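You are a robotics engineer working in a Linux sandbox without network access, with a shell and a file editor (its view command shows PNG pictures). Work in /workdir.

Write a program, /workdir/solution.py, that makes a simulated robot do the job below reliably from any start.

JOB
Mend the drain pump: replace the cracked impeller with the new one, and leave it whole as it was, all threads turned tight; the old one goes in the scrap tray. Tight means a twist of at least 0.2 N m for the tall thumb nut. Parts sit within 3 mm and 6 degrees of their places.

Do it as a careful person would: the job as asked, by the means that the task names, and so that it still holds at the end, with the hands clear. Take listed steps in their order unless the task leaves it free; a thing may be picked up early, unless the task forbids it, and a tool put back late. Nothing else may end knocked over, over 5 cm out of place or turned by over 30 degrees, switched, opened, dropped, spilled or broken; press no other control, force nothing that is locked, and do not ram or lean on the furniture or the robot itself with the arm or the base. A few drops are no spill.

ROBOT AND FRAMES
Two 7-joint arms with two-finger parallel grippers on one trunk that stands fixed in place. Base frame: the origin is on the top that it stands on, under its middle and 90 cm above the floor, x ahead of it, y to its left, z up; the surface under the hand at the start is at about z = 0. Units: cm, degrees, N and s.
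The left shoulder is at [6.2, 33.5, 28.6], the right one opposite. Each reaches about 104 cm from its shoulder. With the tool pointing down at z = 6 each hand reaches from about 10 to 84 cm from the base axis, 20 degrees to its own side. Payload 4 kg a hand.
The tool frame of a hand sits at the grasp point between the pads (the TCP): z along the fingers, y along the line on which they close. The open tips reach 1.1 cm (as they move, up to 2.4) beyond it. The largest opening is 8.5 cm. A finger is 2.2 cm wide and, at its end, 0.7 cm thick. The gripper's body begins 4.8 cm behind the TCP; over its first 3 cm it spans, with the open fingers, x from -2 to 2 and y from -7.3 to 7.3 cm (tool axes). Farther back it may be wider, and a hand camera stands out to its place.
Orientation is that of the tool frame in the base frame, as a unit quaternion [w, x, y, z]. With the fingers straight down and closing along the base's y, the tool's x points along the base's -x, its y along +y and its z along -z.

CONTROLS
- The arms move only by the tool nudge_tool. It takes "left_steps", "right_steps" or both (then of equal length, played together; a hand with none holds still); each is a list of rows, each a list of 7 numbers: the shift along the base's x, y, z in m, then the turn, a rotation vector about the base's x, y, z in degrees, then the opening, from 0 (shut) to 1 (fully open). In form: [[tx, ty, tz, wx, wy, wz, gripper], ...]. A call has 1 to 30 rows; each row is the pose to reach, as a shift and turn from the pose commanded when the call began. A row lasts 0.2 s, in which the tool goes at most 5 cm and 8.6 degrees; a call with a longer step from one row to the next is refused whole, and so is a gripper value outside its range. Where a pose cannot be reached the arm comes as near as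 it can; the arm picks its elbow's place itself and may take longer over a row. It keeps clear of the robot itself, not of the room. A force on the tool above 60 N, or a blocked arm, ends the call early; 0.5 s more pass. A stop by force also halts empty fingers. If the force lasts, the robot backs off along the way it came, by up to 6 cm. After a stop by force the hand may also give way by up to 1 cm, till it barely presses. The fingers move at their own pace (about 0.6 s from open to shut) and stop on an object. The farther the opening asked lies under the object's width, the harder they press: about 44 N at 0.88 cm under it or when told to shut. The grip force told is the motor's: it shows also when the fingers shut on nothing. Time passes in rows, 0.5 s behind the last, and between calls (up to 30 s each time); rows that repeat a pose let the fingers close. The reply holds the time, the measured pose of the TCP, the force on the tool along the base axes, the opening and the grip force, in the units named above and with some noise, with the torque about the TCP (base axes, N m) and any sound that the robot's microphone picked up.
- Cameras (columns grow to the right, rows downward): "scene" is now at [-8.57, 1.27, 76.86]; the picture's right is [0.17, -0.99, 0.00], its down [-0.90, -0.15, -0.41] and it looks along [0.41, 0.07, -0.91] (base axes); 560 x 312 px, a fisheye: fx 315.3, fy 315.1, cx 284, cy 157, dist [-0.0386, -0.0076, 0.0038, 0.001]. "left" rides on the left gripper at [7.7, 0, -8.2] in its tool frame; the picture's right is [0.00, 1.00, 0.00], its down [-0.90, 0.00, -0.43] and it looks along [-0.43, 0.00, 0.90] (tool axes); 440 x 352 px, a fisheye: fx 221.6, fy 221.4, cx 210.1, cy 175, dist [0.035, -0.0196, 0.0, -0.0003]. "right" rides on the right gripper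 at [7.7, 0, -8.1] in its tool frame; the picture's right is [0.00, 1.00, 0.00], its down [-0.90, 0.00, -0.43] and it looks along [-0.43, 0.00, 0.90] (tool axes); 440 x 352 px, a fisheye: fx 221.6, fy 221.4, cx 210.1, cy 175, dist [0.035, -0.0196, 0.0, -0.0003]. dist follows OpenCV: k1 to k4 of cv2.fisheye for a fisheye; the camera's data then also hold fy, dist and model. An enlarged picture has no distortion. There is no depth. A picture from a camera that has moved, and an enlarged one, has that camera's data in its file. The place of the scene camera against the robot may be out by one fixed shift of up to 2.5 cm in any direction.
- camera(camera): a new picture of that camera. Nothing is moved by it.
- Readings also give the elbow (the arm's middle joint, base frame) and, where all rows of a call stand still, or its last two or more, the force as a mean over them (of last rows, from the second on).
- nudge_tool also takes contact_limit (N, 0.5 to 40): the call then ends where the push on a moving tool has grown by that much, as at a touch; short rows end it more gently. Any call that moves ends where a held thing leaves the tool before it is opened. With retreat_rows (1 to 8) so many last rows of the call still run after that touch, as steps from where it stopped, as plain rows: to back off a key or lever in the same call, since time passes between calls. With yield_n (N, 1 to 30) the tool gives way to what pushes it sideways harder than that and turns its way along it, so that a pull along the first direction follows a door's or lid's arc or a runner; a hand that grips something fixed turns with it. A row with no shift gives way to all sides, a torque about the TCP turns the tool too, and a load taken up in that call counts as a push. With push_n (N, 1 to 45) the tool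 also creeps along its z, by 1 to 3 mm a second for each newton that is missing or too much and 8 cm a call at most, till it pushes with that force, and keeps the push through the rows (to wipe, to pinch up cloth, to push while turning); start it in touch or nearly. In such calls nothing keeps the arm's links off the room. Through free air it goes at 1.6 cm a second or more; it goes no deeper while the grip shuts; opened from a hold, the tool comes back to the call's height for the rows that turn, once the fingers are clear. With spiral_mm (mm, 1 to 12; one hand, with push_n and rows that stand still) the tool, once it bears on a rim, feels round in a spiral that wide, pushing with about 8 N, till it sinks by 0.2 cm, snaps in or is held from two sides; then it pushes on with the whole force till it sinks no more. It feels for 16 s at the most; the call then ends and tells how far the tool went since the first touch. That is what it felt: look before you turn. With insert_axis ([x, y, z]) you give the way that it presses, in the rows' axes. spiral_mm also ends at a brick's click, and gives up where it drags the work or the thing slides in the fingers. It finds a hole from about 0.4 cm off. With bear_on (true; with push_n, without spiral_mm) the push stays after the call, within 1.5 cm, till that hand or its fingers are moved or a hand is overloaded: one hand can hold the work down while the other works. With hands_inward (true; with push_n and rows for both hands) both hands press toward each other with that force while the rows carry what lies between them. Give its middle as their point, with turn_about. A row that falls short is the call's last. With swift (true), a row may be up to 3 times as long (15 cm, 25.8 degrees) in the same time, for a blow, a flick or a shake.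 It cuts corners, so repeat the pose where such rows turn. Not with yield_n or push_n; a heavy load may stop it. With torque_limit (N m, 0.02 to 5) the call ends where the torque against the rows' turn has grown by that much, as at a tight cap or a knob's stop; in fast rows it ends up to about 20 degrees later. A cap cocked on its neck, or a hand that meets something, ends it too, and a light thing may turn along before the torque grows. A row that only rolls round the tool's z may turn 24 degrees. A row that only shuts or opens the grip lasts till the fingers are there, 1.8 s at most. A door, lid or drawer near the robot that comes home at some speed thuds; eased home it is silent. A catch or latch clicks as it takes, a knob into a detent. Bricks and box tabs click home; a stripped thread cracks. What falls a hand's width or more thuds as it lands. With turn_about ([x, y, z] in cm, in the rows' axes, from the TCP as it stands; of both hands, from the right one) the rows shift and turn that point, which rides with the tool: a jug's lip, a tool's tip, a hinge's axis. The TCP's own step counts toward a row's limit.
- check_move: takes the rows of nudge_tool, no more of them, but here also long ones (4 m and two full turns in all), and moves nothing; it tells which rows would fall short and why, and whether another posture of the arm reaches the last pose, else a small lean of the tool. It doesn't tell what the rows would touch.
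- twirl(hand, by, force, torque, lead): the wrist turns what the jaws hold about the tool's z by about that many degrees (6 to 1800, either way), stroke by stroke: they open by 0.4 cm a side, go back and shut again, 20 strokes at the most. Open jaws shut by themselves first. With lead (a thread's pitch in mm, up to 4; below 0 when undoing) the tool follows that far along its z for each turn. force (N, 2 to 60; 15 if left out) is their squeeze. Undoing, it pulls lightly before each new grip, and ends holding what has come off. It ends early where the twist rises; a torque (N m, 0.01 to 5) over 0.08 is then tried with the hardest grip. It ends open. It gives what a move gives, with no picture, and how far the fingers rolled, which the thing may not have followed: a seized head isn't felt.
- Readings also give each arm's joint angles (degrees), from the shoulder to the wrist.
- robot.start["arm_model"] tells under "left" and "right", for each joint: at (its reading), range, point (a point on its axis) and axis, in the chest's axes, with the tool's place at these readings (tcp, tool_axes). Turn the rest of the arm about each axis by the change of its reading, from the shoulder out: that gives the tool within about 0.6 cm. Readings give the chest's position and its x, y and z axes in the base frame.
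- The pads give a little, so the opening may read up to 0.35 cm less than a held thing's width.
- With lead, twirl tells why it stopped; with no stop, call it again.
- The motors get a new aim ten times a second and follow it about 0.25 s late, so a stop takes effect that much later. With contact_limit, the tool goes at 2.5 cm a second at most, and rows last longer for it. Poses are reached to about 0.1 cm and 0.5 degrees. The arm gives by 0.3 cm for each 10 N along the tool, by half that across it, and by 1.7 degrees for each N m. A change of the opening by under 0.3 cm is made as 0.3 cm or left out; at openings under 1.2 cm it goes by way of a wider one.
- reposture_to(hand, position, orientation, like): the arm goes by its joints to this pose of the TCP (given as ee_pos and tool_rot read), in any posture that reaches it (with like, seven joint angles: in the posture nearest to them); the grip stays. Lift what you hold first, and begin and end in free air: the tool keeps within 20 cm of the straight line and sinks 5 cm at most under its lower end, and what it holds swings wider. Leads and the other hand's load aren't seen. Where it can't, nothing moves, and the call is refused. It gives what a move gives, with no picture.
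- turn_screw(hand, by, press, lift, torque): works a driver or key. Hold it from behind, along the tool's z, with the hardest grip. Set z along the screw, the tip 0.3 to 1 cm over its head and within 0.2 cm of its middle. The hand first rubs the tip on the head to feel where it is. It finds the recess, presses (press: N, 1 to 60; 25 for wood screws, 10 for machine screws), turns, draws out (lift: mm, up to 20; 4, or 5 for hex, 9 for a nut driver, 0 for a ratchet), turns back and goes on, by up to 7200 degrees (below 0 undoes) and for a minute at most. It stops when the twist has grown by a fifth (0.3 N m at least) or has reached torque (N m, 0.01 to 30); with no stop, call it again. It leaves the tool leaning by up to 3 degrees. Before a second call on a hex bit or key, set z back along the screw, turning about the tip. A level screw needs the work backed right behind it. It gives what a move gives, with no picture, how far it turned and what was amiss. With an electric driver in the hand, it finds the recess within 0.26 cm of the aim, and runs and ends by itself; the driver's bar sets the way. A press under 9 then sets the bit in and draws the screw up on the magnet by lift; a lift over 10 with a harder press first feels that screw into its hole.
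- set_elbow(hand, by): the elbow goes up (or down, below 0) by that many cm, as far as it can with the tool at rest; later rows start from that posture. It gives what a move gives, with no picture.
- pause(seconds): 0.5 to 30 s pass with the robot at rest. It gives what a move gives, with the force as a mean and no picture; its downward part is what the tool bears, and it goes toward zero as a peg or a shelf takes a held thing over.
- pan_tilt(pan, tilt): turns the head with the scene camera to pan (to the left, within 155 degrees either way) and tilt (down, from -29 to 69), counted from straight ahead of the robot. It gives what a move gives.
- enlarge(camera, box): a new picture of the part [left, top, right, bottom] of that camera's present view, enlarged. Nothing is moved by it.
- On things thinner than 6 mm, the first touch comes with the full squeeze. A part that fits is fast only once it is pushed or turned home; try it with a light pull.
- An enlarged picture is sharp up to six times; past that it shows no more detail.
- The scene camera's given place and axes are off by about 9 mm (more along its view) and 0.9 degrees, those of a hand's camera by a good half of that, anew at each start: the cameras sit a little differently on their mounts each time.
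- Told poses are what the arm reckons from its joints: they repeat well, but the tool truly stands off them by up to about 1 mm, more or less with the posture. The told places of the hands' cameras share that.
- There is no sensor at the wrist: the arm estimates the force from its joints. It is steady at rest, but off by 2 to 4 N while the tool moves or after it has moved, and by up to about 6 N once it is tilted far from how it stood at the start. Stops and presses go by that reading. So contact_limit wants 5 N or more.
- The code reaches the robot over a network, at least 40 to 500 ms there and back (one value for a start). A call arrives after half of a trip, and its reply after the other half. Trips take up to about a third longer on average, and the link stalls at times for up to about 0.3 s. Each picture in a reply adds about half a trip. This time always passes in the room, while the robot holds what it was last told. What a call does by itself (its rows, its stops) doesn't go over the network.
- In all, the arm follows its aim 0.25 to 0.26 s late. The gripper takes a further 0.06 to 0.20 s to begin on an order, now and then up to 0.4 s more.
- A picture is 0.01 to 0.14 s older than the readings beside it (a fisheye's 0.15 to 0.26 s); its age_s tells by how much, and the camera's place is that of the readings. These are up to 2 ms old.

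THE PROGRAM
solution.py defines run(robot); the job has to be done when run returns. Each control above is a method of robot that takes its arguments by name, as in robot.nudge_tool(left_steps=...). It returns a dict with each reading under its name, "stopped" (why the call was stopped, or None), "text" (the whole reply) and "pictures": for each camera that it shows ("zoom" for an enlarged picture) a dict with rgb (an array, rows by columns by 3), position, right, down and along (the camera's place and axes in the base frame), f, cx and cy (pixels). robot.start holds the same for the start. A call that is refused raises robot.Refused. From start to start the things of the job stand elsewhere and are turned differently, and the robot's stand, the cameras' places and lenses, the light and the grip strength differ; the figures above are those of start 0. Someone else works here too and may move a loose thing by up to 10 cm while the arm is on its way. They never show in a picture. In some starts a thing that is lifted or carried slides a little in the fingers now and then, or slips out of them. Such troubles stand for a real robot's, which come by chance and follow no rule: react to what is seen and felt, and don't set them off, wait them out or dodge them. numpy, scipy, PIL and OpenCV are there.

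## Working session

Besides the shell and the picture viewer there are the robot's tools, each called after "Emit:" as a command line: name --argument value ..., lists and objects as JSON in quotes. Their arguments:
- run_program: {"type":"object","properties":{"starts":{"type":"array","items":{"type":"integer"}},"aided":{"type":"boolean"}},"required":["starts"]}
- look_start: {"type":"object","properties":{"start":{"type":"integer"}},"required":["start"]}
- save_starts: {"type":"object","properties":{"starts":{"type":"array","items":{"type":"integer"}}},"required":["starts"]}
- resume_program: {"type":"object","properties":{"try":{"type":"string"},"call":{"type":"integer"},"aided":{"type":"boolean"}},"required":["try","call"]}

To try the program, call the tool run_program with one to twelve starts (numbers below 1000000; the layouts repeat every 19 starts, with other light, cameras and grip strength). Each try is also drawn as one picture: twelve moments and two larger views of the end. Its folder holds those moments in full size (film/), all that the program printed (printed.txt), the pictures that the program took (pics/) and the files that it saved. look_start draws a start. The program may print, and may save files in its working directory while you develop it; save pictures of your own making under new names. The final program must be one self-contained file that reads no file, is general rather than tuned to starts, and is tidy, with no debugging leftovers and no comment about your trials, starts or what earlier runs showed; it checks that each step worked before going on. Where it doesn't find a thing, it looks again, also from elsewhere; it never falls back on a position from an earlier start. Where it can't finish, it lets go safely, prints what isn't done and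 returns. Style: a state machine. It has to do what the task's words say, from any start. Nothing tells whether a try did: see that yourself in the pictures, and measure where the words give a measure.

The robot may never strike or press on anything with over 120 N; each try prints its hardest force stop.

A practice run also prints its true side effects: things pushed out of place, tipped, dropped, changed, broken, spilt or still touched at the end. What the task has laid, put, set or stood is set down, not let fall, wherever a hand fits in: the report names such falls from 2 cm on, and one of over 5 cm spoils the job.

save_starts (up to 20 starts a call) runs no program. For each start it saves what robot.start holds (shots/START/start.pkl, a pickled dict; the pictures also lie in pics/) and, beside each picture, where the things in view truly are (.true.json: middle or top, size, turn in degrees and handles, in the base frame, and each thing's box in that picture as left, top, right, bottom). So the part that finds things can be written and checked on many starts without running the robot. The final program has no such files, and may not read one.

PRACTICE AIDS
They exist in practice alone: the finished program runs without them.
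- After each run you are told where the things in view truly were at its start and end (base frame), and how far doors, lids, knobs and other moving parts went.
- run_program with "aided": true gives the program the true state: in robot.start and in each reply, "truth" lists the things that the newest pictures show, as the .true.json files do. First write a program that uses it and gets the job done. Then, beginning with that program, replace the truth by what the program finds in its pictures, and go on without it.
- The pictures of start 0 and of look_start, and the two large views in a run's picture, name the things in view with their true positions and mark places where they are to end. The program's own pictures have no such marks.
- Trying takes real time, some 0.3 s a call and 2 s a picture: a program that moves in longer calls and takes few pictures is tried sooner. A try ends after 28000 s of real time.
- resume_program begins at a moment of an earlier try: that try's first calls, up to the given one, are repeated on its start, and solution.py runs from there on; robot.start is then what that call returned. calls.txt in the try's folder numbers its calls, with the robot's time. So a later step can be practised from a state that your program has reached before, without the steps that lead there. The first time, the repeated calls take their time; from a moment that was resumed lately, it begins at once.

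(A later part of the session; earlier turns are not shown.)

```bash
cd /workdir; ls; ls runs | tail -20; cat tools/mk.sh; cat src/1_shapes.py
```

```text
__pycache__
dev
pics
runs
shots
solution.py
src
src_v1
start0
tools
v
005_start10
005_start14
005_start17
005_start2
005_start3
005_start5
005_start6
006_start0
007_start0
007_start10
007_start17
007_start3
008_start0
008_start10
008_start17
008_start3
009_start10
009_start17
009_start3
009_start5
#!/bin/bash
# mk.sh [extra dev files]: builds solution.py; "final" builds it without hooks
cd /workdir
cat src/[1-9]_*.py > dev/final.py
if [ "$1" == final ]; then cp dev/final.py solution.py; else cat dev/final.py dev/hooks.py "$@" > solution.py; fi
python3 -m py_compile solution.py && wc -l dev/final.py
"""Mend the drain pump with the right arm.

Every part has a small solid model. The model's outline is fitted to the hand camera's pictures,
which tells where a part is: on the board, on the pump or between the fingers. A state machine
(Repair) takes the parts one by one to their goals, and checks each step by sight, feel or sound.

Lengths are in cm and angles in degrees. A pose is a 4 x 4 matrix, in the base frame unless stated.
"""
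import itertools
from collections import Counter, namedtuple

import cv2
import numpy as np
from numpy.linalg import inv, norm
from scipy import ndimage
from scipy.spatial.transform import Rotation


# ---------------------------------------------------------------------------------------- geometry

def pose(place=(0, 0, 0), turn=(0, 0, 0)):
    matrix = np.eye(4)
    matrix[:3, :3] = cv2.Rodrigues(np.radians(np.array(turn, float)))[0]
    matrix[:3, 3] = place
    return matrix


def spin(angle):
    return pose(turn=(0, 0, angle))


def pitch(angle):
    return pose(turn=(0, angle, 0))


def raised(matrix, height):
    return pose((0, 0, height)) @ matrix


def apply(matrix, points):
    return np.asarray(points, float) @ matrix[:3, :3].T + matrix[:3, 3]


def turn_of(matrix):
    return Rotation.from_matrix(matrix[:3, :3]).as_rotvec(degrees=True)


def unit(vectors):
    return vectors / (norm(vectors, axis=-1, keepdims=True) + 1e-12)


def angle_between(a, b):
    return np.degrees(np.arctan2(norm(np.cross(a, b)), np.dot(a, b)))


def lattice(*axes):
    return np.stack(np.meshgrid(*axes, indexing="ij"), -1).astype(float)


def span(reach, step):
    count = int(round(reach / step))
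    return np.arange(-count, count + 1) * step


UP = np.array([0.0, 0.0, 1.0])
DOWN = pitch(180)


# ------------------------------------------------------------------------------------------ solids

WOOD, BLUE, BLACK, GREY, WHITE, SNOW, BRASS, ORANGE, RED, BROWN, TAN, STEEL, HOLE, VAGUE = range(14)
PALETTE = np.sqrt([(170, 135, 95), (80, 102, 132), (30, 30, 33), (160, 160, 158), (195, 193, 190),
                   (215, 213, 210), (150, 100, 35), (220, 112, 35), (160, 45, 38), (112, 72, 40),
                   (130, 85, 48), (150, 148, 145), (55, 52, 52), (60, 60, 62)])


def stretch(start, end, step):
    """Points along a straight edge, and its direction at each."""
    way = np.subtract(end, start)
    count = int(round(norm(way) / step))
    return start + np.outer((np.arange(count) + 0.5) / max(count, 1), way), np.tile(unit(way), (count, 1))


class Cone:
    """A cut cone round z, between two (radius, height) pairs."""

    def __init__(self, paint, low, high, at):
        self.paint, self.at = paint, at
        (self.r0, self.z0), (self.r1, self.z1) = low, high
        self.slope = (self.r1 - self.r0) / (self.z1 - self.z0)

    def hit(self, eye, rays):
        dx, dy, dz = rays.T
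        ends = (np.array([[self.z0], [self.z1]]) - eye[2]) / dz
        near, far = ends.min(0), ends.max(0)
        r, dr = self.r0 + self.slope * (eye[2] - self.z0), self.slope * dz
        a = dx * dx + dy * dy - dr * dr
        b = eye[0] * dx + eye[1] * dy - r * dr
        c = eye[0] ** 2 + eye[1] ** 2 - r * r
        depth = np.where((a * near + 2 * b) * near + c <= 0, near, (-b - np.sqrt(b * b - a * c)) / a)
        return np.where((depth >= near) & (depth <= far) & (depth > 0), depth, np.inf)

    def edges(self, eye, step):
        for r, z in ((self.r0, self.z0), (self.r1, self.z1)):
            a = np.linspace(0, 2 * np.pi, max(12, int(2 * np.pi * r / step)), endpoint=False)
            yield np.c_[r * np.cos(a), r * np.sin(a), 0 * a + z], np.c_[-np.sin(a), np.cos(a), 0 * a]
        cosine = (self.r0 + self.slope * (eye[2] - self.z0)) / (np.hypot(*eye[:2]) + 1e-9)
        if abs(cosine) < 1:
            for a in np.arctan2(eye[1], eye[0]) + np.arccos(cosine) * np.array([1, -1]):
                yield stretch([self.r0 * np.cos(a), self.r0 * np.sin(a), self.z0],
                              [self.r1 * np.cos(a), self.r1 * np.sin(a), self.z1], step)


class Block:
    def __init__(self, paint, low, high, at=np.eye(4)):
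        self.paint, self.at = paint, at
        self.corners = np.sort(np.array([low, high], float), axis=0)

    def hit(self, eye, rays):
        ends = (self.corners - eye)[:, None] / rays
        near, far = ends.min(0).max(1), ends.max(0).min(1)
        return np.where((near <= far) & (near > 0), near, np.inf)

    def edges(self, eye, step):
        for pick in np.ndindex(2, 2, 1 if self.corners[0, 2] == self.corners[1, 2] else 2):
            start = self.corners[pick, [0, 1, 2]]
            for axis in np.flatnonzero(np.array(pick) == 0):
                end = start.copy()
                end[axis] = self.corners[1, axis]
                yield stretch(start, end, step)


def lathe(paint, profile, at=np.eye(4)):
    return [Cone(paint, low, high, at) for low, high in zip(profile, profile[1:]) if high[1] > low[1]]


def disc(paint, radius, height, at=np.eye(4)):
    return lathe(paint, [(radius, height - 0.005), (radius, height + 0.005)], at)


def cast(scene, eye, rays):
    """Depth, in ray lengths, and paint of what each ray from the eye meets first."""
    depth, paint = np.full(len(rays), np.inf), np.full(len(rays), WOOD)
    ways = unit(rays)
    with np.errstate(all="ignore"):
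        for thing in scene:
            towards = thing.middle - eye
            near = np.flatnonzero(towards @ towards - (ways @ towards) ** 2 < thing.size ** 2)
            for solid in thing.solids if len(near) else ():
                back = inv(thing.pose @ solid.at)
                reach = solid.hit(apply(back, eye), rays[near] @ back[:3, :3].T)
                first = reach < depth[near]
                depth[near[first]], paint[near[first]] = reach[first], solid.paint
    return depth, paint


# ------------------------------------------------------------------------------------------ things

class Thing:
    """A solid model with its origin under its middle. It stands by itself or rides on a carrier."""

    def __init__(self, name, solids, radius, height, paints=(), repeats=360):
        self.name, self.solids, self.radius, self.height = name, solids, radius, height
        self.paints = paints            # the colours that give it away from afar
        self.repeats = repeats          # it looks the same after this turn; 0 if it is round
        self.size = np.hypot(radius, height / 2) + 0.1
        self.rests = [np.eye(4)]        # the ways in which it can lie on a level top
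        self.carrier, self.offset = None, None

    @property
    def pose(self):
        return self.offset if self.carrier is None else self.carrier.pose @ self.offset

    @pose.setter
    def pose(self, matrix):
        self.offset = matrix if self.carrier is None else inv(self.carrier.pose) @ matrix

    @property
    def middle(self):
        return apply(self.pose, UP * self.height / 2)

    def ride(self, carrier):
        """Stay in place, and from now on move with the carrier (None: with nothing)."""
        place = self.pose
        self.carrier = carrier
        self.pose = place


Grip = namedtuple("Grip", "width gape level past")


class Part(Thing):
    """A thing to be handled.

    grip: its width between the pads, the opening to come at it with, the height on its axis that
    the pads aim at, and how far the finger tips go past that point.
    seat: its pose in the motor's frame. entry: how far above the seat it meets its stud or shaft.
    """

    def __init__(self, *model, grip, seat, entry):
        super().__init__(*model)
        self.grip, self.seat, self.entry = grip, seat, entry

    def mount(self, motor):
        self.carrier, self.offset = motor, self.seat

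    def tipping(self, *attitudes):
        """Add the ways in which the part lies when it has tipped over."""
        points = np.vstack([apply(solid.at, edge) for solid in self.solids for edge, _ in solid.edges(UP, 0.2)])
        self.rests += [raised(turn, -apply(turn, points)[:, 2].min()) for turn in attitudes]
        return self


STUDS = [spin(angle) @ pose((5.4, 0, 0)) for angle in (0, 115, -115)]
BOARD_TOP = 0.9
TRAY_FLOOR = 0.4


def make_motor():
    solids = [Block(VAGUE, (-6, -7.7, 0), (6, 7.7, 0.6)), Block(VAGUE, (-3.5, -4.5, 0), (3.5, 4.5, 5.8))]
    solids += lathe(BLACK, [(6.6, 5.9), (6.6, 6.15)]) + disc(RED, 3.23, 6.21) + disc(BLACK, 2.95, 6.22)
    solids += lathe(BRASS, [(0.79, 6.2), (0.79, 6.37)]) + lathe(HOLE, [(0.39, 6.37), (0.39, 8.88)])
    solids += lathe(STEEL, [(0.39, 8.88), (0.33, 8.98)])
    for stud in STUDS:
        solids += lathe(STEEL, [(0.3, 6.2), (0.3, 8.08), (0.22, 8.17)], stud)
    return Thing("pump", solids, 9.8, 9.0, [BLACK])


def make_tray():
    solids = [Block(RED, (-4.9, -5.9, 0.1), (4.9, 5.9, TRAY_FLOOR))]
    for side in (1, -1):
        solids += [Block(RED, (4.6 * side, -5.9, 0.1), (5 * side, 5.9, 2.8)),
                   Block(RED, (-4.9, 5.6 * side, 0.1), (4.9, 6 * side, 2.8))]
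    return Thing("scrap tray", solids, 7.8, 2.8, [RED], 180)


def make_nut(number):
    solids = lathe(BRASS, [(0.88, 0), (0.88, 0.47), (0.63, 0.47), (0.63, 3.26)]) + disc(HOLE, 0.38, 0)
    solids += lathe(BLACK, [(1.28, 3.26), (1.28, 4.39), (1.15, 4.6)])
    return Part(f"thumb nut {number + 1}", solids, 1.3, 4.6, [BLACK, BRASS], 0,
                grip=Grip(2.45, 3.5, 3.95, 1.15), seat=raised(STUDS[number], 6.7), entry=1.5
                ).tipping(pitch(83), pitch(180))


def make_housing():
    solids = lathe(GREY, [(3.3, 0), (3.3, 3.28), (1.51, 3.28), (1.51, 5.57), (1.58, 5.97), (1.51, 6.6)])
    solids += lathe(GREY, [(1.01, 2.5), (1.01, 6.18)], pose((0, 0, 1.71), (0, -90, 0)))
    solids += disc(HOLE, 1.19, 6.6)
    for stud in STUDS:
        solids += [Block(GREY, (-3, -0.79, 0.09), (-0.5, 0.79, 0.49), stud)]
        solids += lathe(GREY, [(0.96, 0.09), (0.96, 0.5)], stud) + disc(HOLE, 0.37, 0.5, stud)
    return Part("housing", solids, 6.4, 6.6, [GREY], 360,
                grip=Grip(2.99, 4.6, 5.6, 1.35), seat=pose(6.2 * UP), entry=2.0
                ).tipping(pitch(101) @ spin(57.5), pitch(101) @ spin(-57.5))


def make_cap():
    solids = lathe(ORANGE, [(0.81, 0.08), (0.81, 1.39), (0.66, 1.5)]) + disc(HOLE, 0.4, 0.08)
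    return Part("shaft cap", solids, 0.85, 1.5, [ORANGE], 0,
                grip=Grip(1.59, 3.2, 0.85, 0.6), seat=pose(8.2 * UP), entry=0.8
                ).tipping(pitch(90), pitch(180))


def make_impeller(name, paint, lit):
    solids = lathe(paint, [(2.41, 0.12), (2.41, 0.28), (0.8, 0.28), (0.8, 1.8)])
    solids += disc(HOLE, 0.44, 1.8) + disc(HOLE, 0.44, 0.12)
    for angle in (0, 60, 120):
        solids += [Block(paint, (-0.14, -2.34, 0.2), (0.14, 2.34, 1.67), spin(angle)),
                   Block(lit, (-0.14, -2.34, 1.71), (0.14, 2.34, 1.71), spin(angle))]
    return Part(name, solids, 2.45, 1.8, [paint], 60,
                grip=Grip(4.67, 6.2, 1.05, 0.65), seat=pose(6.4 * UP), entry=2.6
                ).tipping(pitch(55), pitch(180))
```

```bash
cd /workdir; cat src/2_sight.py src/3_arm.py
```

```text
# ------------------------------------------------------------------------------------------- sight

Edges = namedtuple("Edges", "points along out change")

# How freely a fit may shift and turn a thing along and about the axes of a frame.
STANDING = (0.5, 0.5, 0, 0, 0, 5)
ROUGH = (1, 1, 1, 0, 0, 5)
THREADED = (0.05, 0.05, 0.5, 0, 0, 2)
GRIPPED = (0.1, 0.1, 0, 0, 0, 5)
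SLIDING = (0.2, 0.1, 1, 0.5, 4, 10)
CAMERA_PLAY = (0.6, 0.6, 0.6, 0.6, 0.6, 0.6)


def camera_pose(picture):
    axes = np.c_[picture["right"], picture["down"], picture["along"]]
    return pose(picture["position"], turn_of(axes))


class View:
    """A picture, and the pose of the camera that took it."""

    def __init__(self, picture, camera):
        self.picture, self.camera = picture, camera
        self.image = cv2.GaussianBlur(np.sqrt(picture["rgb"].astype(np.float32)), (0, 0), 0.8)

    @property
    def eye(self):
        return self.camera[:3, 3]

    def project(self, points):
        lens, seen = self.picture, apply(inv(self.camera), points)
        if lens.get("model") == "fisheye":
            aside = np.hypot(seen[..., 0], seen[..., 1]) + 1e-9
            angle = np.arctan2(aside, seen[..., 2])
            scale = angle * np.polyval([*lens["dist"][::-1], 1], angle * angle) / aside
        else:
            scale = 1 / np.maximum(seen[..., 2], 1e-3)
        focal, centre = [lens["f"], lens.get("fy", lens["f"])], [lens["cx"], lens["cy"]]
        return seen[..., :2] * scale[..., None] * focal + centre

    def shows(self, points):
        pixels = self.project(points)
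        inside = (pixels > 4).all(-1) & (pixels < np.subtract(self.image.shape[1::-1], 5)).all(-1)
        return inside & (unit(points - self.eye) @ self.camera[:3, 2] > 0.5)

    def colours(self, points):
        """Colours at a two-dimensional array of points."""
        pixels = self.project(points).astype(np.float32)
        return cv2.remap(self.image, pixels, None, cv2.INTER_LINEAR, borderMode=cv2.BORDER_REPLICATE)

    def pixel_size(self, point):
        return norm(point - self.eye) / self.picture["f"]


def outline(view, thing, scene):
    """The visible edges of a thing and its riders, with the change of colour expected across them."""
    step = max(0.08, thing.radius / 30)
    found = []
    for member in [thing] + [other for other in scene if other.carrier is thing]:
        for solid in member.solids:
            frame = member.pose @ solid.at
            for points, along in solid.edges(apply(inv(frame), view.eye), step):
                found.append((apply(frame, points), along @ frame[:3, :3].T, np.full(len(points), solid.paint)))
    points, along, own = map(np.concatenate, zip(*found))
    rays = points - view.eye
    side = unit(np.cross(along, rays))
    depth, paint = cast(scene, view.eye, np.vstack([rays + 0.02 * side, rays - 0.02 * side]))
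    behind, paint = (depth.reshape(2, -1) - 1) * norm(rays, axis=1), paint.reshape(2, -1)
    inner = (paint == own) & (abs(behind) < 1.5) & (behind[::-1] > -0.05)
    keep = inner.any(0) & (paint[0] != paint[1]) & (paint != VAGUE).all(0) & view.shows(points)
    out = np.where(inner[0, :, None], -side, side)
    change = unit(PALETTE[np.where(inner[0], paint[1], paint[0])] - PALETTE[own])
    return Edges(points[keep], along[keep], out[keep], change[keep])


def measure(view, edges, reach):
    """How far outward the picture shows each edge point, and how clearly (0 to 1)."""
    pixel = view.pixel_size(edges.points.mean(0))
    step = max(reach / 12, 0.7 * pixel)
    offsets = span(reach + 3 * step, step)
    across = edges.points[:, None] + offsets[:, None] * edges.out[:, None]
    aside = max(step, 1.5 * pixel) * edges.along[:, None]
    profile = np.mean([view.colours(across + k * aside) for k in (-1, 0, 1)], axis=0)
    slope = np.einsum("nsc,nc->ns", profile[:, 2:] - profile[:, :-2], edges.change)
    before, at, after, offsets = slope[:, :-2], slope[:, 1:-1], slope[:, 2:], offsets[2:-2]
    peaks = np.where((at >= before) & (at >= after), np.maximum(at, 0), 0)
    best = np.arange(len(at)), (peaks * np.exp(-(offsets / reach) ** 2)).argmax(1)
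    bend = np.minimum(before[best] - 2 * at[best] + after[best], -1e-6)
    between = np.clip(0.5 * (before[best] - after[best]) / bend, -1, 1)
    return offsets[best[1]] + between * step, np.clip((peaks[best] - 0.2) / 0.6, 0, 1)


def leverage(edges, frame):
    """How far each edge point moves outward per shift along, and turn about, the axes of a frame."""
    axes = frame[:3, :3]
    return np.c_[edges.out @ axes, np.radians(np.cross(edges.points - frame[:3, 3], edges.out)) @ axes]


def solve(levers, offsets, weights, slack, so_far, reach):
    """The motion that best explains the offsets, ignoring outliers and held back by the slack."""
    stiffness = np.maximum(slack, 1e-4) ** -2.0
    motion = np.zeros(len(slack))
    for _ in range(6):
        trust = weights / (1 + (3 * (offsets - levers @ motion) / reach) ** 2) / 0.06 ** 2
        motion = np.linalg.solve((levers.T * trust) @ levers + np.diag(stiffness),
                                 (levers.T * trust) @ offsets - stiffness * so_far)
    return motion


def fit(view, thing, scene, slack, frame, reach):
    """Move a thing until its outline lies on the picture's edges.

    Returns the share of the outline that the picture bears out, and the outline's number of points.
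    """
    finest = max(0.07, 1.5 * view.pixel_size(thing.middle))
    so_far = np.zeros(6)
    for reach in np.geomspace(max(reach, finest), finest, 4):
        edges = outline(view, thing, scene)
        if len(edges.points) < 12:
            return 0.0, 0
        offsets, weights = measure(view, edges, reach)
        levers = leverage(edges, frame)
        motion = solve(levers, offsets, weights, slack, so_far, reach)
        moved = frame @ pose(motion[:3], motion[3:])
        thing.pose, frame, so_far = moved @ inv(frame) @ thing.pose, moved, so_far + motion
    return np.mean(weights * (abs(offsets - levers @ motion) < 0.75 * finest)), len(offsets)


def sweep(view, thing, scene, shifts, grain):
    """Try the thing's outline at many shifts. Returns the best score, and the pose that has it."""
    edges = outline(view, thing, scene)
    if len(edges.points) < 12:
        return -np.inf, thing.pose
    some = slice(None, None, 1 + len(edges.points) // 160)
    places, across = edges.points[some] + shifts[:, None], grain * edges.out[some]
    contrast = np.einsum("snc,nc->sn", view.colours(places + across) - view.colours(places - across),
                         edges.change[some])
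    scores = (np.clip(contrast, -1, 2.5).mean(1) - 0.8) * len(edges.points)
    return scores.max(), pose(shifts[scores.argmax()]) @ thing.pose


def grain_of(thing):
    return 0.12 + 0.035 * thing.radius


def level_shifts(reach, step):
    return lattice(span(reach, step), span(reach, step), 0).reshape(-1, 3)


def unlike(colours, paint):
    """How far colours are from a paint, allowing for shade."""
    light = (colours * paint).sum(-1, keepdims=True) / (paint * paint).sum(-1, keepdims=True)
    return norm(colours - np.clip(light, 0.72, 1.15) * paint, axis=-1)


class Eye:
    """The camera of a hand."""

    def __init__(self, robot, arm):
        self.robot, self.arm = robot, arm
        self.lens = robot.start["pictures"][arm.side]
        self.mount = inv(arm.pose) @ camera_pose(self.lens)
        self.error = np.eye(4)          # the camera's true pose in the frame of its told one

    def view(self, reply):
        picture = next(iter(reply["pictures"].values()))
        self.arm.pose = camera_pose(picture) @ inv(self.mount)
        return View(picture, camera_pose(picture) @ self.error)

    def whole(self):
        return self.view(self.robot.camera(camera=self.arm.side))

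    def zoom(self, point, radius):
        wide = View(self.lens, self.arm.pose @ self.mount @ self.error)
        frame = np.array(wide.image.shape[1::-1])
        half = int(np.clip(radius / wide.pixel_size(point), frame[0] / 12, 140))
        middle = np.clip(wide.project(point), half, frame - half)
        box = [int(corner) for corner in (*(middle - half), *(middle + half))]
        return self.view(self.robot.enlarge(camera=self.arm.side, box=box))

    def calibrate(self, views, thing, scene):
        """Find the camera's error from views of one thing, taken with the wrist rolled to all sides."""
        slack, so_far = np.r_[STANDING, CAMERA_PLAY], np.zeros(12)
        for reach in (0.6, 0.4, 0.25, 0.15, 0.08, 0.08):
            found = []
            for view in views:
                self.arm.pose = camera_pose(view.picture) @ inv(self.mount)
                view.camera = camera_pose(view.picture) @ self.error
                edges = outline(view, thing, scene)
                levers = np.c_[leverage(edges, thing.pose), -leverage(edges, view.camera)]
                found.append((levers, *measure(view, edges, reach)))
            levers, offsets, weights = map(np.concatenate, zip(*found))
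            motion = solve(levers, offsets, weights, slack, so_far, reach)
            thing.pose = thing.pose @ pose(motion[:3], motion[3:6])
            self.error, so_far = self.error @ pose(motion[6:9], motion[9:]), so_far + motion
        return np.mean(weights * (abs(offsets - levers @ motion) < 0.08))


# --------------------------------------------------------------------------------------------- arm

SHOULDER = np.array([6.2, -33.5, 28.6])
WRIST = np.array([0.0, 0.0, -31.0])     # in the tool's frame
REACH = (26.0, 71.5)                    # from the shoulder to the wrist
ROLL, LEAN = 165.0, 68.0                # how far the wrist may roll, and the tool may lean
TURN_STEP, ROLL_STEP = 8.0, 23.0        # the most that a row turns, and that it rolls
FULL_OPENING = 8.5


class Slipped(Exception):
    """The part in the hand is gone."""


class Stuck(Exception):
    """The job can't go on."""


def tip(opening):
    """How far the finger tips reach beyond the TCP."""
    return np.sqrt(32.66 - (opening / 2 - 0.6) ** 2) - 3.3


def hand_blocks(opening):
    """The hand as blocks in the tool's frame, from the fingers back to the wrist."""
    end, pad = tip(opening), opening / 2
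    blocks = [((-2, -7.3, -7.8), (2, 7.3, -4.8))]
    for side in (1, -1):
        blocks += [((-1.1, side * pad, end - 4), (1.1, side * (pad + 0.7), end)),
                   ((-1.3, side * (pad + 0.6), end - 4), (1.3, side * (pad + 1.5), end - 0.6)),
                   ((-2, side * pad, -4.8), (2, side * (pad + 3.5), end - 3.7))]
    return blocks


def hull(opening):
    """Points all over the hand, the wrist, the camera and its line of sight, in the tool's frame."""
    blocks = hand_blocks(opening) + [((2, -2.5, -11), (9.7, 2.5, -6.3)), ((-4.7, -5, -35), (4.7, 5, -10))]
    points = [np.linspace((7.7, 0, -8.1), (2.0, 0, 0), 12)]
    for corners in np.sort(blocks, axis=1):
        step = 0.6 if corners[1, 2] > -1 else 2.5
        axes = [np.linspace(low, high, int(np.ceil((high - low) / step)) + 1) for low, high in corners.T]
        points.append(lattice(*axes).reshape(-1, 3))
    return np.vstack(points)


def reachable(tool, spare=0.0):
    return REACH[0] + spare <= norm(apply(tool, WRIST) - SHOULDER) <= REACH[1] - spare


def tool_pose(place, yaw, lean=(0, 0, 0)):
    return pose(place, lean) @ spin(yaw) @ DOWN


def attitude(tool):
    """The wrist's roll, the yaw that it leads to (not wrapped), and the lean from straight down."""
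    lean = unit(np.cross(-UP, tool[:3, 2])) * angle_between(-UP, tool[:3, 2])
    ahead, arm = -(pose(turn=-lean) @ tool)[:2, 0], apply(tool, WRIST) - SHOULDER
    yaw, bearing = np.degrees(np.arctan2([ahead[1], arm[1]], [ahead[0], arm[0]]))
    roll = (yaw - bearing) % 360 - 180
    return roll, roll + bearing - 180, lean


def rolled(tool, roll):
    """The same pose of an upright tool, with the wrist at another roll."""
    return tool @ spin(attitude(tool)[0] - roll)


class Arm(Thing):
    """One arm. As a thing, it is the hand that hides part of each picture and carries a part."""

    def __init__(self, robot, side):
        super().__init__("hand", [], 13, 0)
        self.robot, self.side, self.load = robot, side, None
        self.read(robot.start)
        self.opening = self.width

    def read(self, reply):
        w, x, y, z = self.reading("tool_rot", reply)
        self.reply = reply
        self.pose = pose(self.reading("ee_pos"), Rotation.from_quat([x, y, z, w]).as_rotvec(degrees=True))
        self.width = float(self.reading("gripper_width"))
        self.solids = [Block(VAGUE, *(np.sort(block, axis=0) + [[-0.1], [0.1]]))
                       for block in hand_blocks(self.width)]
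        if self.load and self.width < self.load.grip.width - 0.6:
            raise Slipped

    def reading(self, name, reply=None):
        return np.array((reply or self.reply)[f"{self.side}_{name}"], float)

    @property
    def level(self):
        return self.pose[2, 3]

    @property
    def roll(self):
        return attitude(self.pose)[0]

    def nudge(self, rows, opening=None, **stops):
        """Play rows of (shift, turn) from the commanded pose. Returns why it stopped early, if it did."""
        self.opening = self.opening if opening is None else opening
        jaws = float(np.clip(self.opening / FULL_OPENING, 0, 1))
        steps = [[*map(float, np.divide(shift, 100)), *map(float, turn), jaws] for shift, turn in rows]
        self.read(self.robot.nudge_tool(**{f"{self.side}_steps": steps}, **stops))
        return self.reply["stopped"]

    def jaws(self, opening):
        self.nudge([(0 * UP, 0 * UP)], opening)

    def lift(self, height):
        """A small step up or down from the commanded pose, also under load."""
        self.nudge([(height * UP, 0 * UP)] * 3)

    def move(self, *goals, opening=None, pace=4.0, turn=TURN_STEP, **stops):
        """Go through the goals in straight lines, by at most pace and turn a row. True if it got there."""
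        path = [self.pose]
        for goal in goals:
            start, (_, yaw0, lean0), (_, yaw1, lean1) = path[-1][:3, 3], attitude(path[-1]), attitude(goal)
            rows = max(norm(goal[:3, 3] - start) / pace, (abs(yaw1 - yaw0) + norm(lean1 - lean0)) / turn)
            for share in np.linspace(0, 1, int(rows) + 2)[1:]:
                path.append(tool_pose(start + share * (goal[:3, 3] - start), yaw0 + share * (yaw1 - yaw0),
                                      lean0 + share * (lean1 - lean0)))
            path.append(goal)
        for first in range(0, len(path) - 1, 21):
            origin = path[first]
            rows = [(tool[:3, 3] - origin[:3, 3], turn_of(tool @ inv(origin))) for tool in path[first + 1:first + 22]]
            if self.nudge(rows, opening, **stops):
                self.jaws(self.opening)
                return False
            if norm(self.pose[:3, 3] - origin[:3, 3] - rows[-1][0]) > 0.6:
                return False
        return True

    def feel(self, goal, pace=0.5, force=6):
        """Go to the goal until something is in the way, and make sure that a touch is a real one."""
        for attempt in range(4):
            before = self.pose[:3, 3]
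            if self.move(goal, pace=pace, contact_limit=force):
                return True
            if attempt and norm(self.pose[:3, 3] - before) < 0.15:
                break
            pace = min(pace, 0.2)
        return False
```

```bash
cd /workdir; cat src/4_bench.py; cat dev/hooks.py
```

```text
# ------------------------------------------------------------------------------------------- bench

CELL = 0.3
GRID = lattice(np.arange(-6, 66, CELL), np.arange(-60, 66, CELL), 0)[:, :, 0]


def grasp(part, turn=0, tilt=0, depth=1.0):
    """A tool pose in the part's frame, with the finger tips clear of what the part stands on."""
    grip, angle = part.grip, np.radians(tilt)
    past = depth * grip.past
    level = max(grip.level, 0.25 + past * np.cos(angle) + 1.1 * abs(np.sin(angle)))
    return pose(level * UP) @ spin(turn) @ DOWN @ pitch(tilt) @ pose((past - tip(grip.width)) * UP)


def tilt_of(matrix):
    return angle_between(UP, matrix[:3, 2])


class Terrain:
    """Height maps of what the hand has to keep clear of."""

    def __init__(self, bench, without):
        eye = np.array([30.0, 0.0, 5000.0])
        scene = [thing for thing in bench.scene() if thing not in (without, bench.arm)]
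        depth = cast(scene, eye, GRID.reshape(-1, 3) - eye)[0].reshape(GRID.shape[:2])
        self.heights = np.maximum(eye[2] * (1 - depth), 0)
        self.inset = (bench.board.solids[0].corners[1] - abs(apply(inv(bench.board.pose), GRID)))[..., :2].min(-1)
        self.tight = ndimage.maximum_filter(self.heights, 3)
        self.roomy = ndimage.maximum_filter(self.heights, 9)
        self.snags = bench.snags
        self.unknown = np.clip(-1.3 * (self.inset + 1.5), 0, 28)    # whatever stands round the board

    def strain(self, tool, points):
        """How awkward a tool pose is, for a hand made of these points; infinite where it won't do."""
        roll, _, lean = attitude(tool)
        if abs(roll) > ROLL or norm(lean) > LEAN or not (reachable(tool) and reachable(raised(tool, 10))):
            return np.inf
        points = apply(tool, points)
        cells = np.round((points[:, :2] - GRID[0, 0, :2]) / CELL).astype(int)
        cells = tuple(np.clip(cells, 0, np.subtract(self.heights.shape, 1)).T)
        if (points[:, 2] < self.tight[cells] + 0.05).any():
            return np.inf
        risk = (points[:, 2] < self.roomy[cells]).any() + 4 * (points[:, 2] < self.unknown[cells]).any()
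        risk += 3 * sum(norm((tool - snag)[:2, 3]) < 2 and norm(turn_of(tool @ inv(snag))) < 25 for snag in self.snags)
        return risk + norm(lean) / 10 + (roll / 150) ** 6 + abs(roll - 100) / 200

    def easiest(self, tools, points):
        """The least strain among tool poses, and the pose that has it."""
        return min(((self.strain(tool, points), tool) for tool in tools),
                   key=lambda option: option[0], default=(np.inf, None))


class Bench:
    """What is known of the things in front of the robot."""

    def __init__(self, arm):
        self.arm = arm
        self.board = Thing("board", [], 60, 0)
        self.motor, self.tray = make_motor(), make_tray()
        self.nuts = [make_nut(number) for number in range(len(STUDS))]
        self.housing, self.cap = make_housing(), make_cap()
        self.old, self.new = make_impeller("cracked impeller", BROWN, TAN), make_impeller("new impeller", WHITE, SNOW)
        self.things = [self.board, self.motor, self.tray, *self.nuts, self.housing, self.cap, self.old, self.new]
        for part in (*self.nuts, self.housing, self.cap, self.old):
            part.mount(self.motor)
        self.snags = []                 # tool poses that the hand didn't get to

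    def scene(self):
        return [self.arm] + [thing for thing in self.things
                             if thing.offset is not None and (thing.carrier or thing).offset is not None]

    def loose(self):
        """The things that stand on the board by themselves."""
        return [thing for thing in self.things if thing.carrier is None and thing is not self.board]

    def top(self):
        """The height that everything on the board stays under."""
        return max([thing.pose[2, 3] + thing.height for thing in self.scene()
                    if self.arm not in (thing, thing.carrier)] + [BOARD_TOP + self.motor.height])

    def find_board(self, view):
        points = GRID + BOARD_TOP * UP
        red, green, blue = np.moveaxis(ndimage.gaussian_filter(view.colours(points), (2, 2, 0)), -1, 0)
        bluish = view.shows(points) & (green > 1.01 * red) & (blue > green) & (blue > 6)
        patches, count = ndimage.label(ndimage.binary_opening(bluish, iterations=5))
        areas = np.bincount(patches.ravel())[1:]
        if not count or areas.max() * CELL ** 2 < 400:
            return False
        corners = points[np.isin(patches, 1 + np.flatnonzero(areas > 0.2 * areas.max()))]
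        (x, y), (width, length), angle = cv2.minAreaRect(corners[:, :2].astype(np.float32))
        self.board.solids = [Block(BLUE, (-width / 2, -length / 2, 0), (width / 2, length / 2, BOARD_TOP))]
        self.board.pose = pose((x, y, 0), angle * UP)
        return min(width, length) < 36

    def likely_spots(self, view, thing, near):
        """Points where the picture shows the thing's colours and nothing known explains them."""
        points = GRID + (BOARD_TOP + thing.height / 2) * UP
        colours = view.colours(points)
        paint = cast(self.scene(), view.eye, points.reshape(-1, 3) - view.eye)[1].reshape(GRID.shape[:2])
        told = view.shows(points) & (ndimage.maximum_filter(paint, 5) == ndimage.minimum_filter(paint, 5))
        told &= (paint != VAGUE) & (norm(points - view.eye, axis=-1) < 2.2 * view.eye[2])
        if (told & (paint == BLUE)).any():
            colours = colours * PALETTE[BLUE] / np.median(colours[told & (paint == BLUE)], axis=0)
        oddness = np.zeros(paint.shape)
        for kind in np.unique(paint[told]):
            here = told & (paint == kind)
            oddness[here] = unlike(colours[here], np.median(colours[here], axis=0))
        likeness = np.clip(oddness - np.min([unlike(colours, PALETTE[paint]) for paint in thing.paints], 0), 0, 2.5)
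        likeness = ndimage.gaussian_filter(likeness, 0.5 * thing.radius / CELL)
        peaks = (likeness == ndimage.maximum_filter(likeness, int(2 * (thing.radius + 1) / CELL))) & (likeness > 0.2)
        spots = points[peaks]
        beside = np.maximum(abs(apply(inv(self.board.pose), spots)) - self.board.solids[0].corners[1], 0)
        worth = likeness[peaks] / (1 + (norm(beside[:, :2], axis=1) / 2.5) ** 2)
        if near is not None:
            worth /= 1 + (norm((spots - near)[:, :2], axis=1) / 25) ** 2
        return [spots[index] for index in np.argsort(-worth) if worth[index] > 0.03]

    def free_spots(self, part, terrain):
        """A few places on the board to park a part: roomy, within easy reach and near the pump."""
        taken = terrain.heights > BOARD_TOP + 0.2
        for snag in self.snags:
            taken |= norm((GRID - snag[:3, 3])[..., :2], axis=-1) < 1
        room = np.minimum(ndimage.distance_transform_edt(~taken) * CELL, terrain.inset + 1.5) - part.radius
        wrist = GRID + (BOARD_TOP + grasp(part)[2, 3]) * UP - WRIST - SHOULDER
        within = (norm(wrist, axis=-1) > REACH[0] + 2) & (norm(wrist + 10 * UP, axis=-1) < REACH[1] - 2)
        worth = np.minimum(room, 4.5) - 0.04 * norm(GRID - self.motor.pose[:3, 3], axis=-1)
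        worth[~within | (room < 0.5) | (terrain.inset < part.radius + 0.5)] = -np.inf
        spots = []
        while len(spots) < 6 and worth.max() > -np.inf:
            spots.append(GRID.reshape(-1, 3)[worth.argmax()] + BOARD_TOP * UP)
            worth[norm((GRID - spots[-1])[..., :2], axis=-1) < 5] = -np.inf
        return spots

    def in_tray(self, part):
        x, y, z = apply(inv(self.tray.pose), part.middle)
        return abs(x) < 4.6 and abs(y) < 5.6 and z < 3.2




# ======================================================================= development hooks
import builtins, pickle, time, os, traceback
np.set_printoptions(precision=2, suppress=True, linewidth=200)
_log = open('log.txt', 'a')
def L(*a): builtins.print(*a, file=_log, flush=True)
DEV = dict(n=0, truth=[], rep=None, calls=0, depth=0)
def _tname(t):
    n = t.name
    return {'pump': 'pump motor', 'housing': 'pump housing'}.get(n, 'tall thumb nut' if 'nut' in n else n)
def _cmp(t):
    if t.offset is None: return 'none'
    c = t.middle; s = f'at {c}'
    tilt = angle_between(UP, t.pose[:3, 2])
    s += ' yaw %.1f tilt %.1f' % (np.degrees(np.arctan2(t.pose[1, 0], t.pose[0, 0])), tilt)
    ts = [x for x in DEV['truth'] if x['name'] == _tname(t) and 'centre' in x]
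    if ts:
        x = min(ts, key=lambda x: norm(np.array(x['centre']) - c))
        s += f" | err {c - np.array(x['centre'])} true yaw {x['yaw'] + 90:.0f} tilt {x['tilt']}"
    return s
class Spy:
    def __init__(s, robot): s._r = robot; s.start = robot.start; s.Refused = robot.Refused
    def __getattr__(s, name):
        f = getattr(s._r, name)
        def call(**kw):
            DEV['calls'] += 1
            try: r = f(**kw)
            except s.Refused as e:
                L('   REFUSED', name, e, kw); raise
            if r.get('pictures') and 'truth' in r: DEV['truth'] = r['truth']
            r.pop('truth', None)
            if 'right_ee_pos' in r:
                side = 'left' if 'left_steps' in kw or kw.get('hand') == 'left' else 'right'; k = side + '_'
                rows = kw.get(k + 'steps'); ex = {a: b for a, b in kw.items() if 'steps' not in a}
                what = f"{len(rows)}r {np.array(rows[-1][:3]) * 100} {np.array(rows[-1][3:6]).round(1)} g{rows[-1][6] * 8.5:.1f}" if rows else name
                known = ('clock', 'left_', 'right_', 'chest', 'head ', 'right joints', 'left joints', 'stops so far')
                extra = [l[:260] for l in r['text'].split('\n') if l.strip() and not l.startswith(known)]
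                L(f"   .{DEV['calls']} t{r['clock']:.0f} {what} {ex or ''} -> p{r[k + 'ee_pos']} F{r[k + 'wrist_force']} Tz{r[k + 'ft_torque'][2]} w{r[k + 'gripper_width']} J7 {r[k + 'joint angles'][6]:.0f} J3 {r[k + 'joint angles'][2]:.0f}", *extra)
            return r
        return call
def _overlay(view, thing, scene, tag):
    im = view.picture['rgb'][:, :, ::-1].copy()
    if thing is not None and thing.offset is not None:
        for u, v in view.project(outline(view, thing, scene).points): cv2.circle(im, (int(u * 16), int(v * 16)), 10, (0, 255, 0), -1, cv2.LINE_AA, 4)
    cv2.imwrite(f"o{DEV['n']:03d}_{tag}.jpg", im, [cv2.IMWRITE_JPEG_QUALITY, 90])
_view = Eye.view
def _view2(self, reply):
    v = _view(self, reply); DEV['n'] += 1; DEV['view'] = v; b = DEV['rep'].bench
    st = {t.name: (None if t.carrier is None else t.carrier.name, t.offset) for t in b.things}
    pickle.dump(dict(picture=v.picture, camera=v.camera, tool=self.arm.pose, width=self.arm.width, truth=DEV['truth'], state=st,
                     board=b.board.solids[0].corners if b.board.solids else None), open(f"p{DEV['n']:03d}.pkl", 'wb'))
    if v.picture.get('model') == 'fisheye': _overlay(v, None, None, 'whole')
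    return v
Eye.view = _view2
_fit = fit
def fit(view, thing, scene, slack, frame, reach):
    r = _fit(view, thing, scene, slack, frame, reach); DEV['fits'] = DEV.get('fits', []) + [f'{r[0]:.2f}/{r[1]}']; DEV['last'] = thing
    return r
def _wrap_look(name):
    f = getattr(Repair, name)
    def g(self, *a, **k):
        DEV['fits'] = []; t0 = time.process_time()
        r = f(self, *a, **k); thing = a[0] if a else self.arm.load
        extra = ''
        if name == 'see_load':
            H = thing.offset; extra = f' inhand {H[:3, 3]} turn {turn_of(H @ self.hold)} planned {inv(self.hold)[:3, 3]}'
        L(f"  #{DEV['n']} {name} {thing.name} {r} {' '.join(DEV['fits'])} {_cmp(thing)}{extra} cpu {time.process_time() - t0:.1f}")
        _overlay(DEV['view'], thing, self.bench.scene(), name + '_' + thing.name.replace(' ', ''))
        return r
    setattr(Repair, name, g)
for _n in ('see', 'see_load', 'see_seated', 'recognise'): _wrap_look(_n)
_und = Repair.undisturbed
def _und2(self):
    DEV['fits'] = []; r = _und(self); L(f"  #{DEV['n']} undisturbed {r} {' '.join(DEV['fits'])}"); return r
Repair.undisturbed = _und2
def _wrap_state(name):
    f = getattr(Repair, name)
    def g(self):
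        DEV['fits'] = []
        L(f"== {name} [{self.tasks[0][0].name + ' ' + self.tasks[0][1] if self.tasks else ''}] goal {self.goal} tries {self.tries[self.tasks[0]] if self.tasks else 0} t {self.arm.reply['clock']:.0f} call {DEV['calls']}")
        for pre in PRE.get(name, ()): pre(self)
        try: r = f(self)
        except Exception as e:
            L('  !!', repr(e))
            if not isinstance(e, (Slipped, Stuck)): L(traceback.format_exc())
            raise
        if name == 'calibrate': L('  error', self.eye.error[:3, 3], turn_of(self.eye.error), DEV['fits'], _cmp(self.bench.motor))
        if name == 'confirm': L('  confirm', DEV['fits'], _cmp(self.part))
        for post in POST.get(name, ()): post(self)
        return r
    g.__name__ = name
    setattr(Repair, name, g)
PRE, POST = {}, {}
for _n in 'survey calibrate review approach grip unscrew lift carry set_down insert press screw tighten confirm recover inspect give_up'.split():
    if hasattr(Repair, _n): _wrap_state(_n)
def print(*a): builtins.print(*a); L('PRINT', *a)
def run(robot):
    DEV['rep'] = rep = Repair(Spy(robot))
    rep.run(); L('END', rep.arm.reply['clock'], 'cpu', time.process_time())
```

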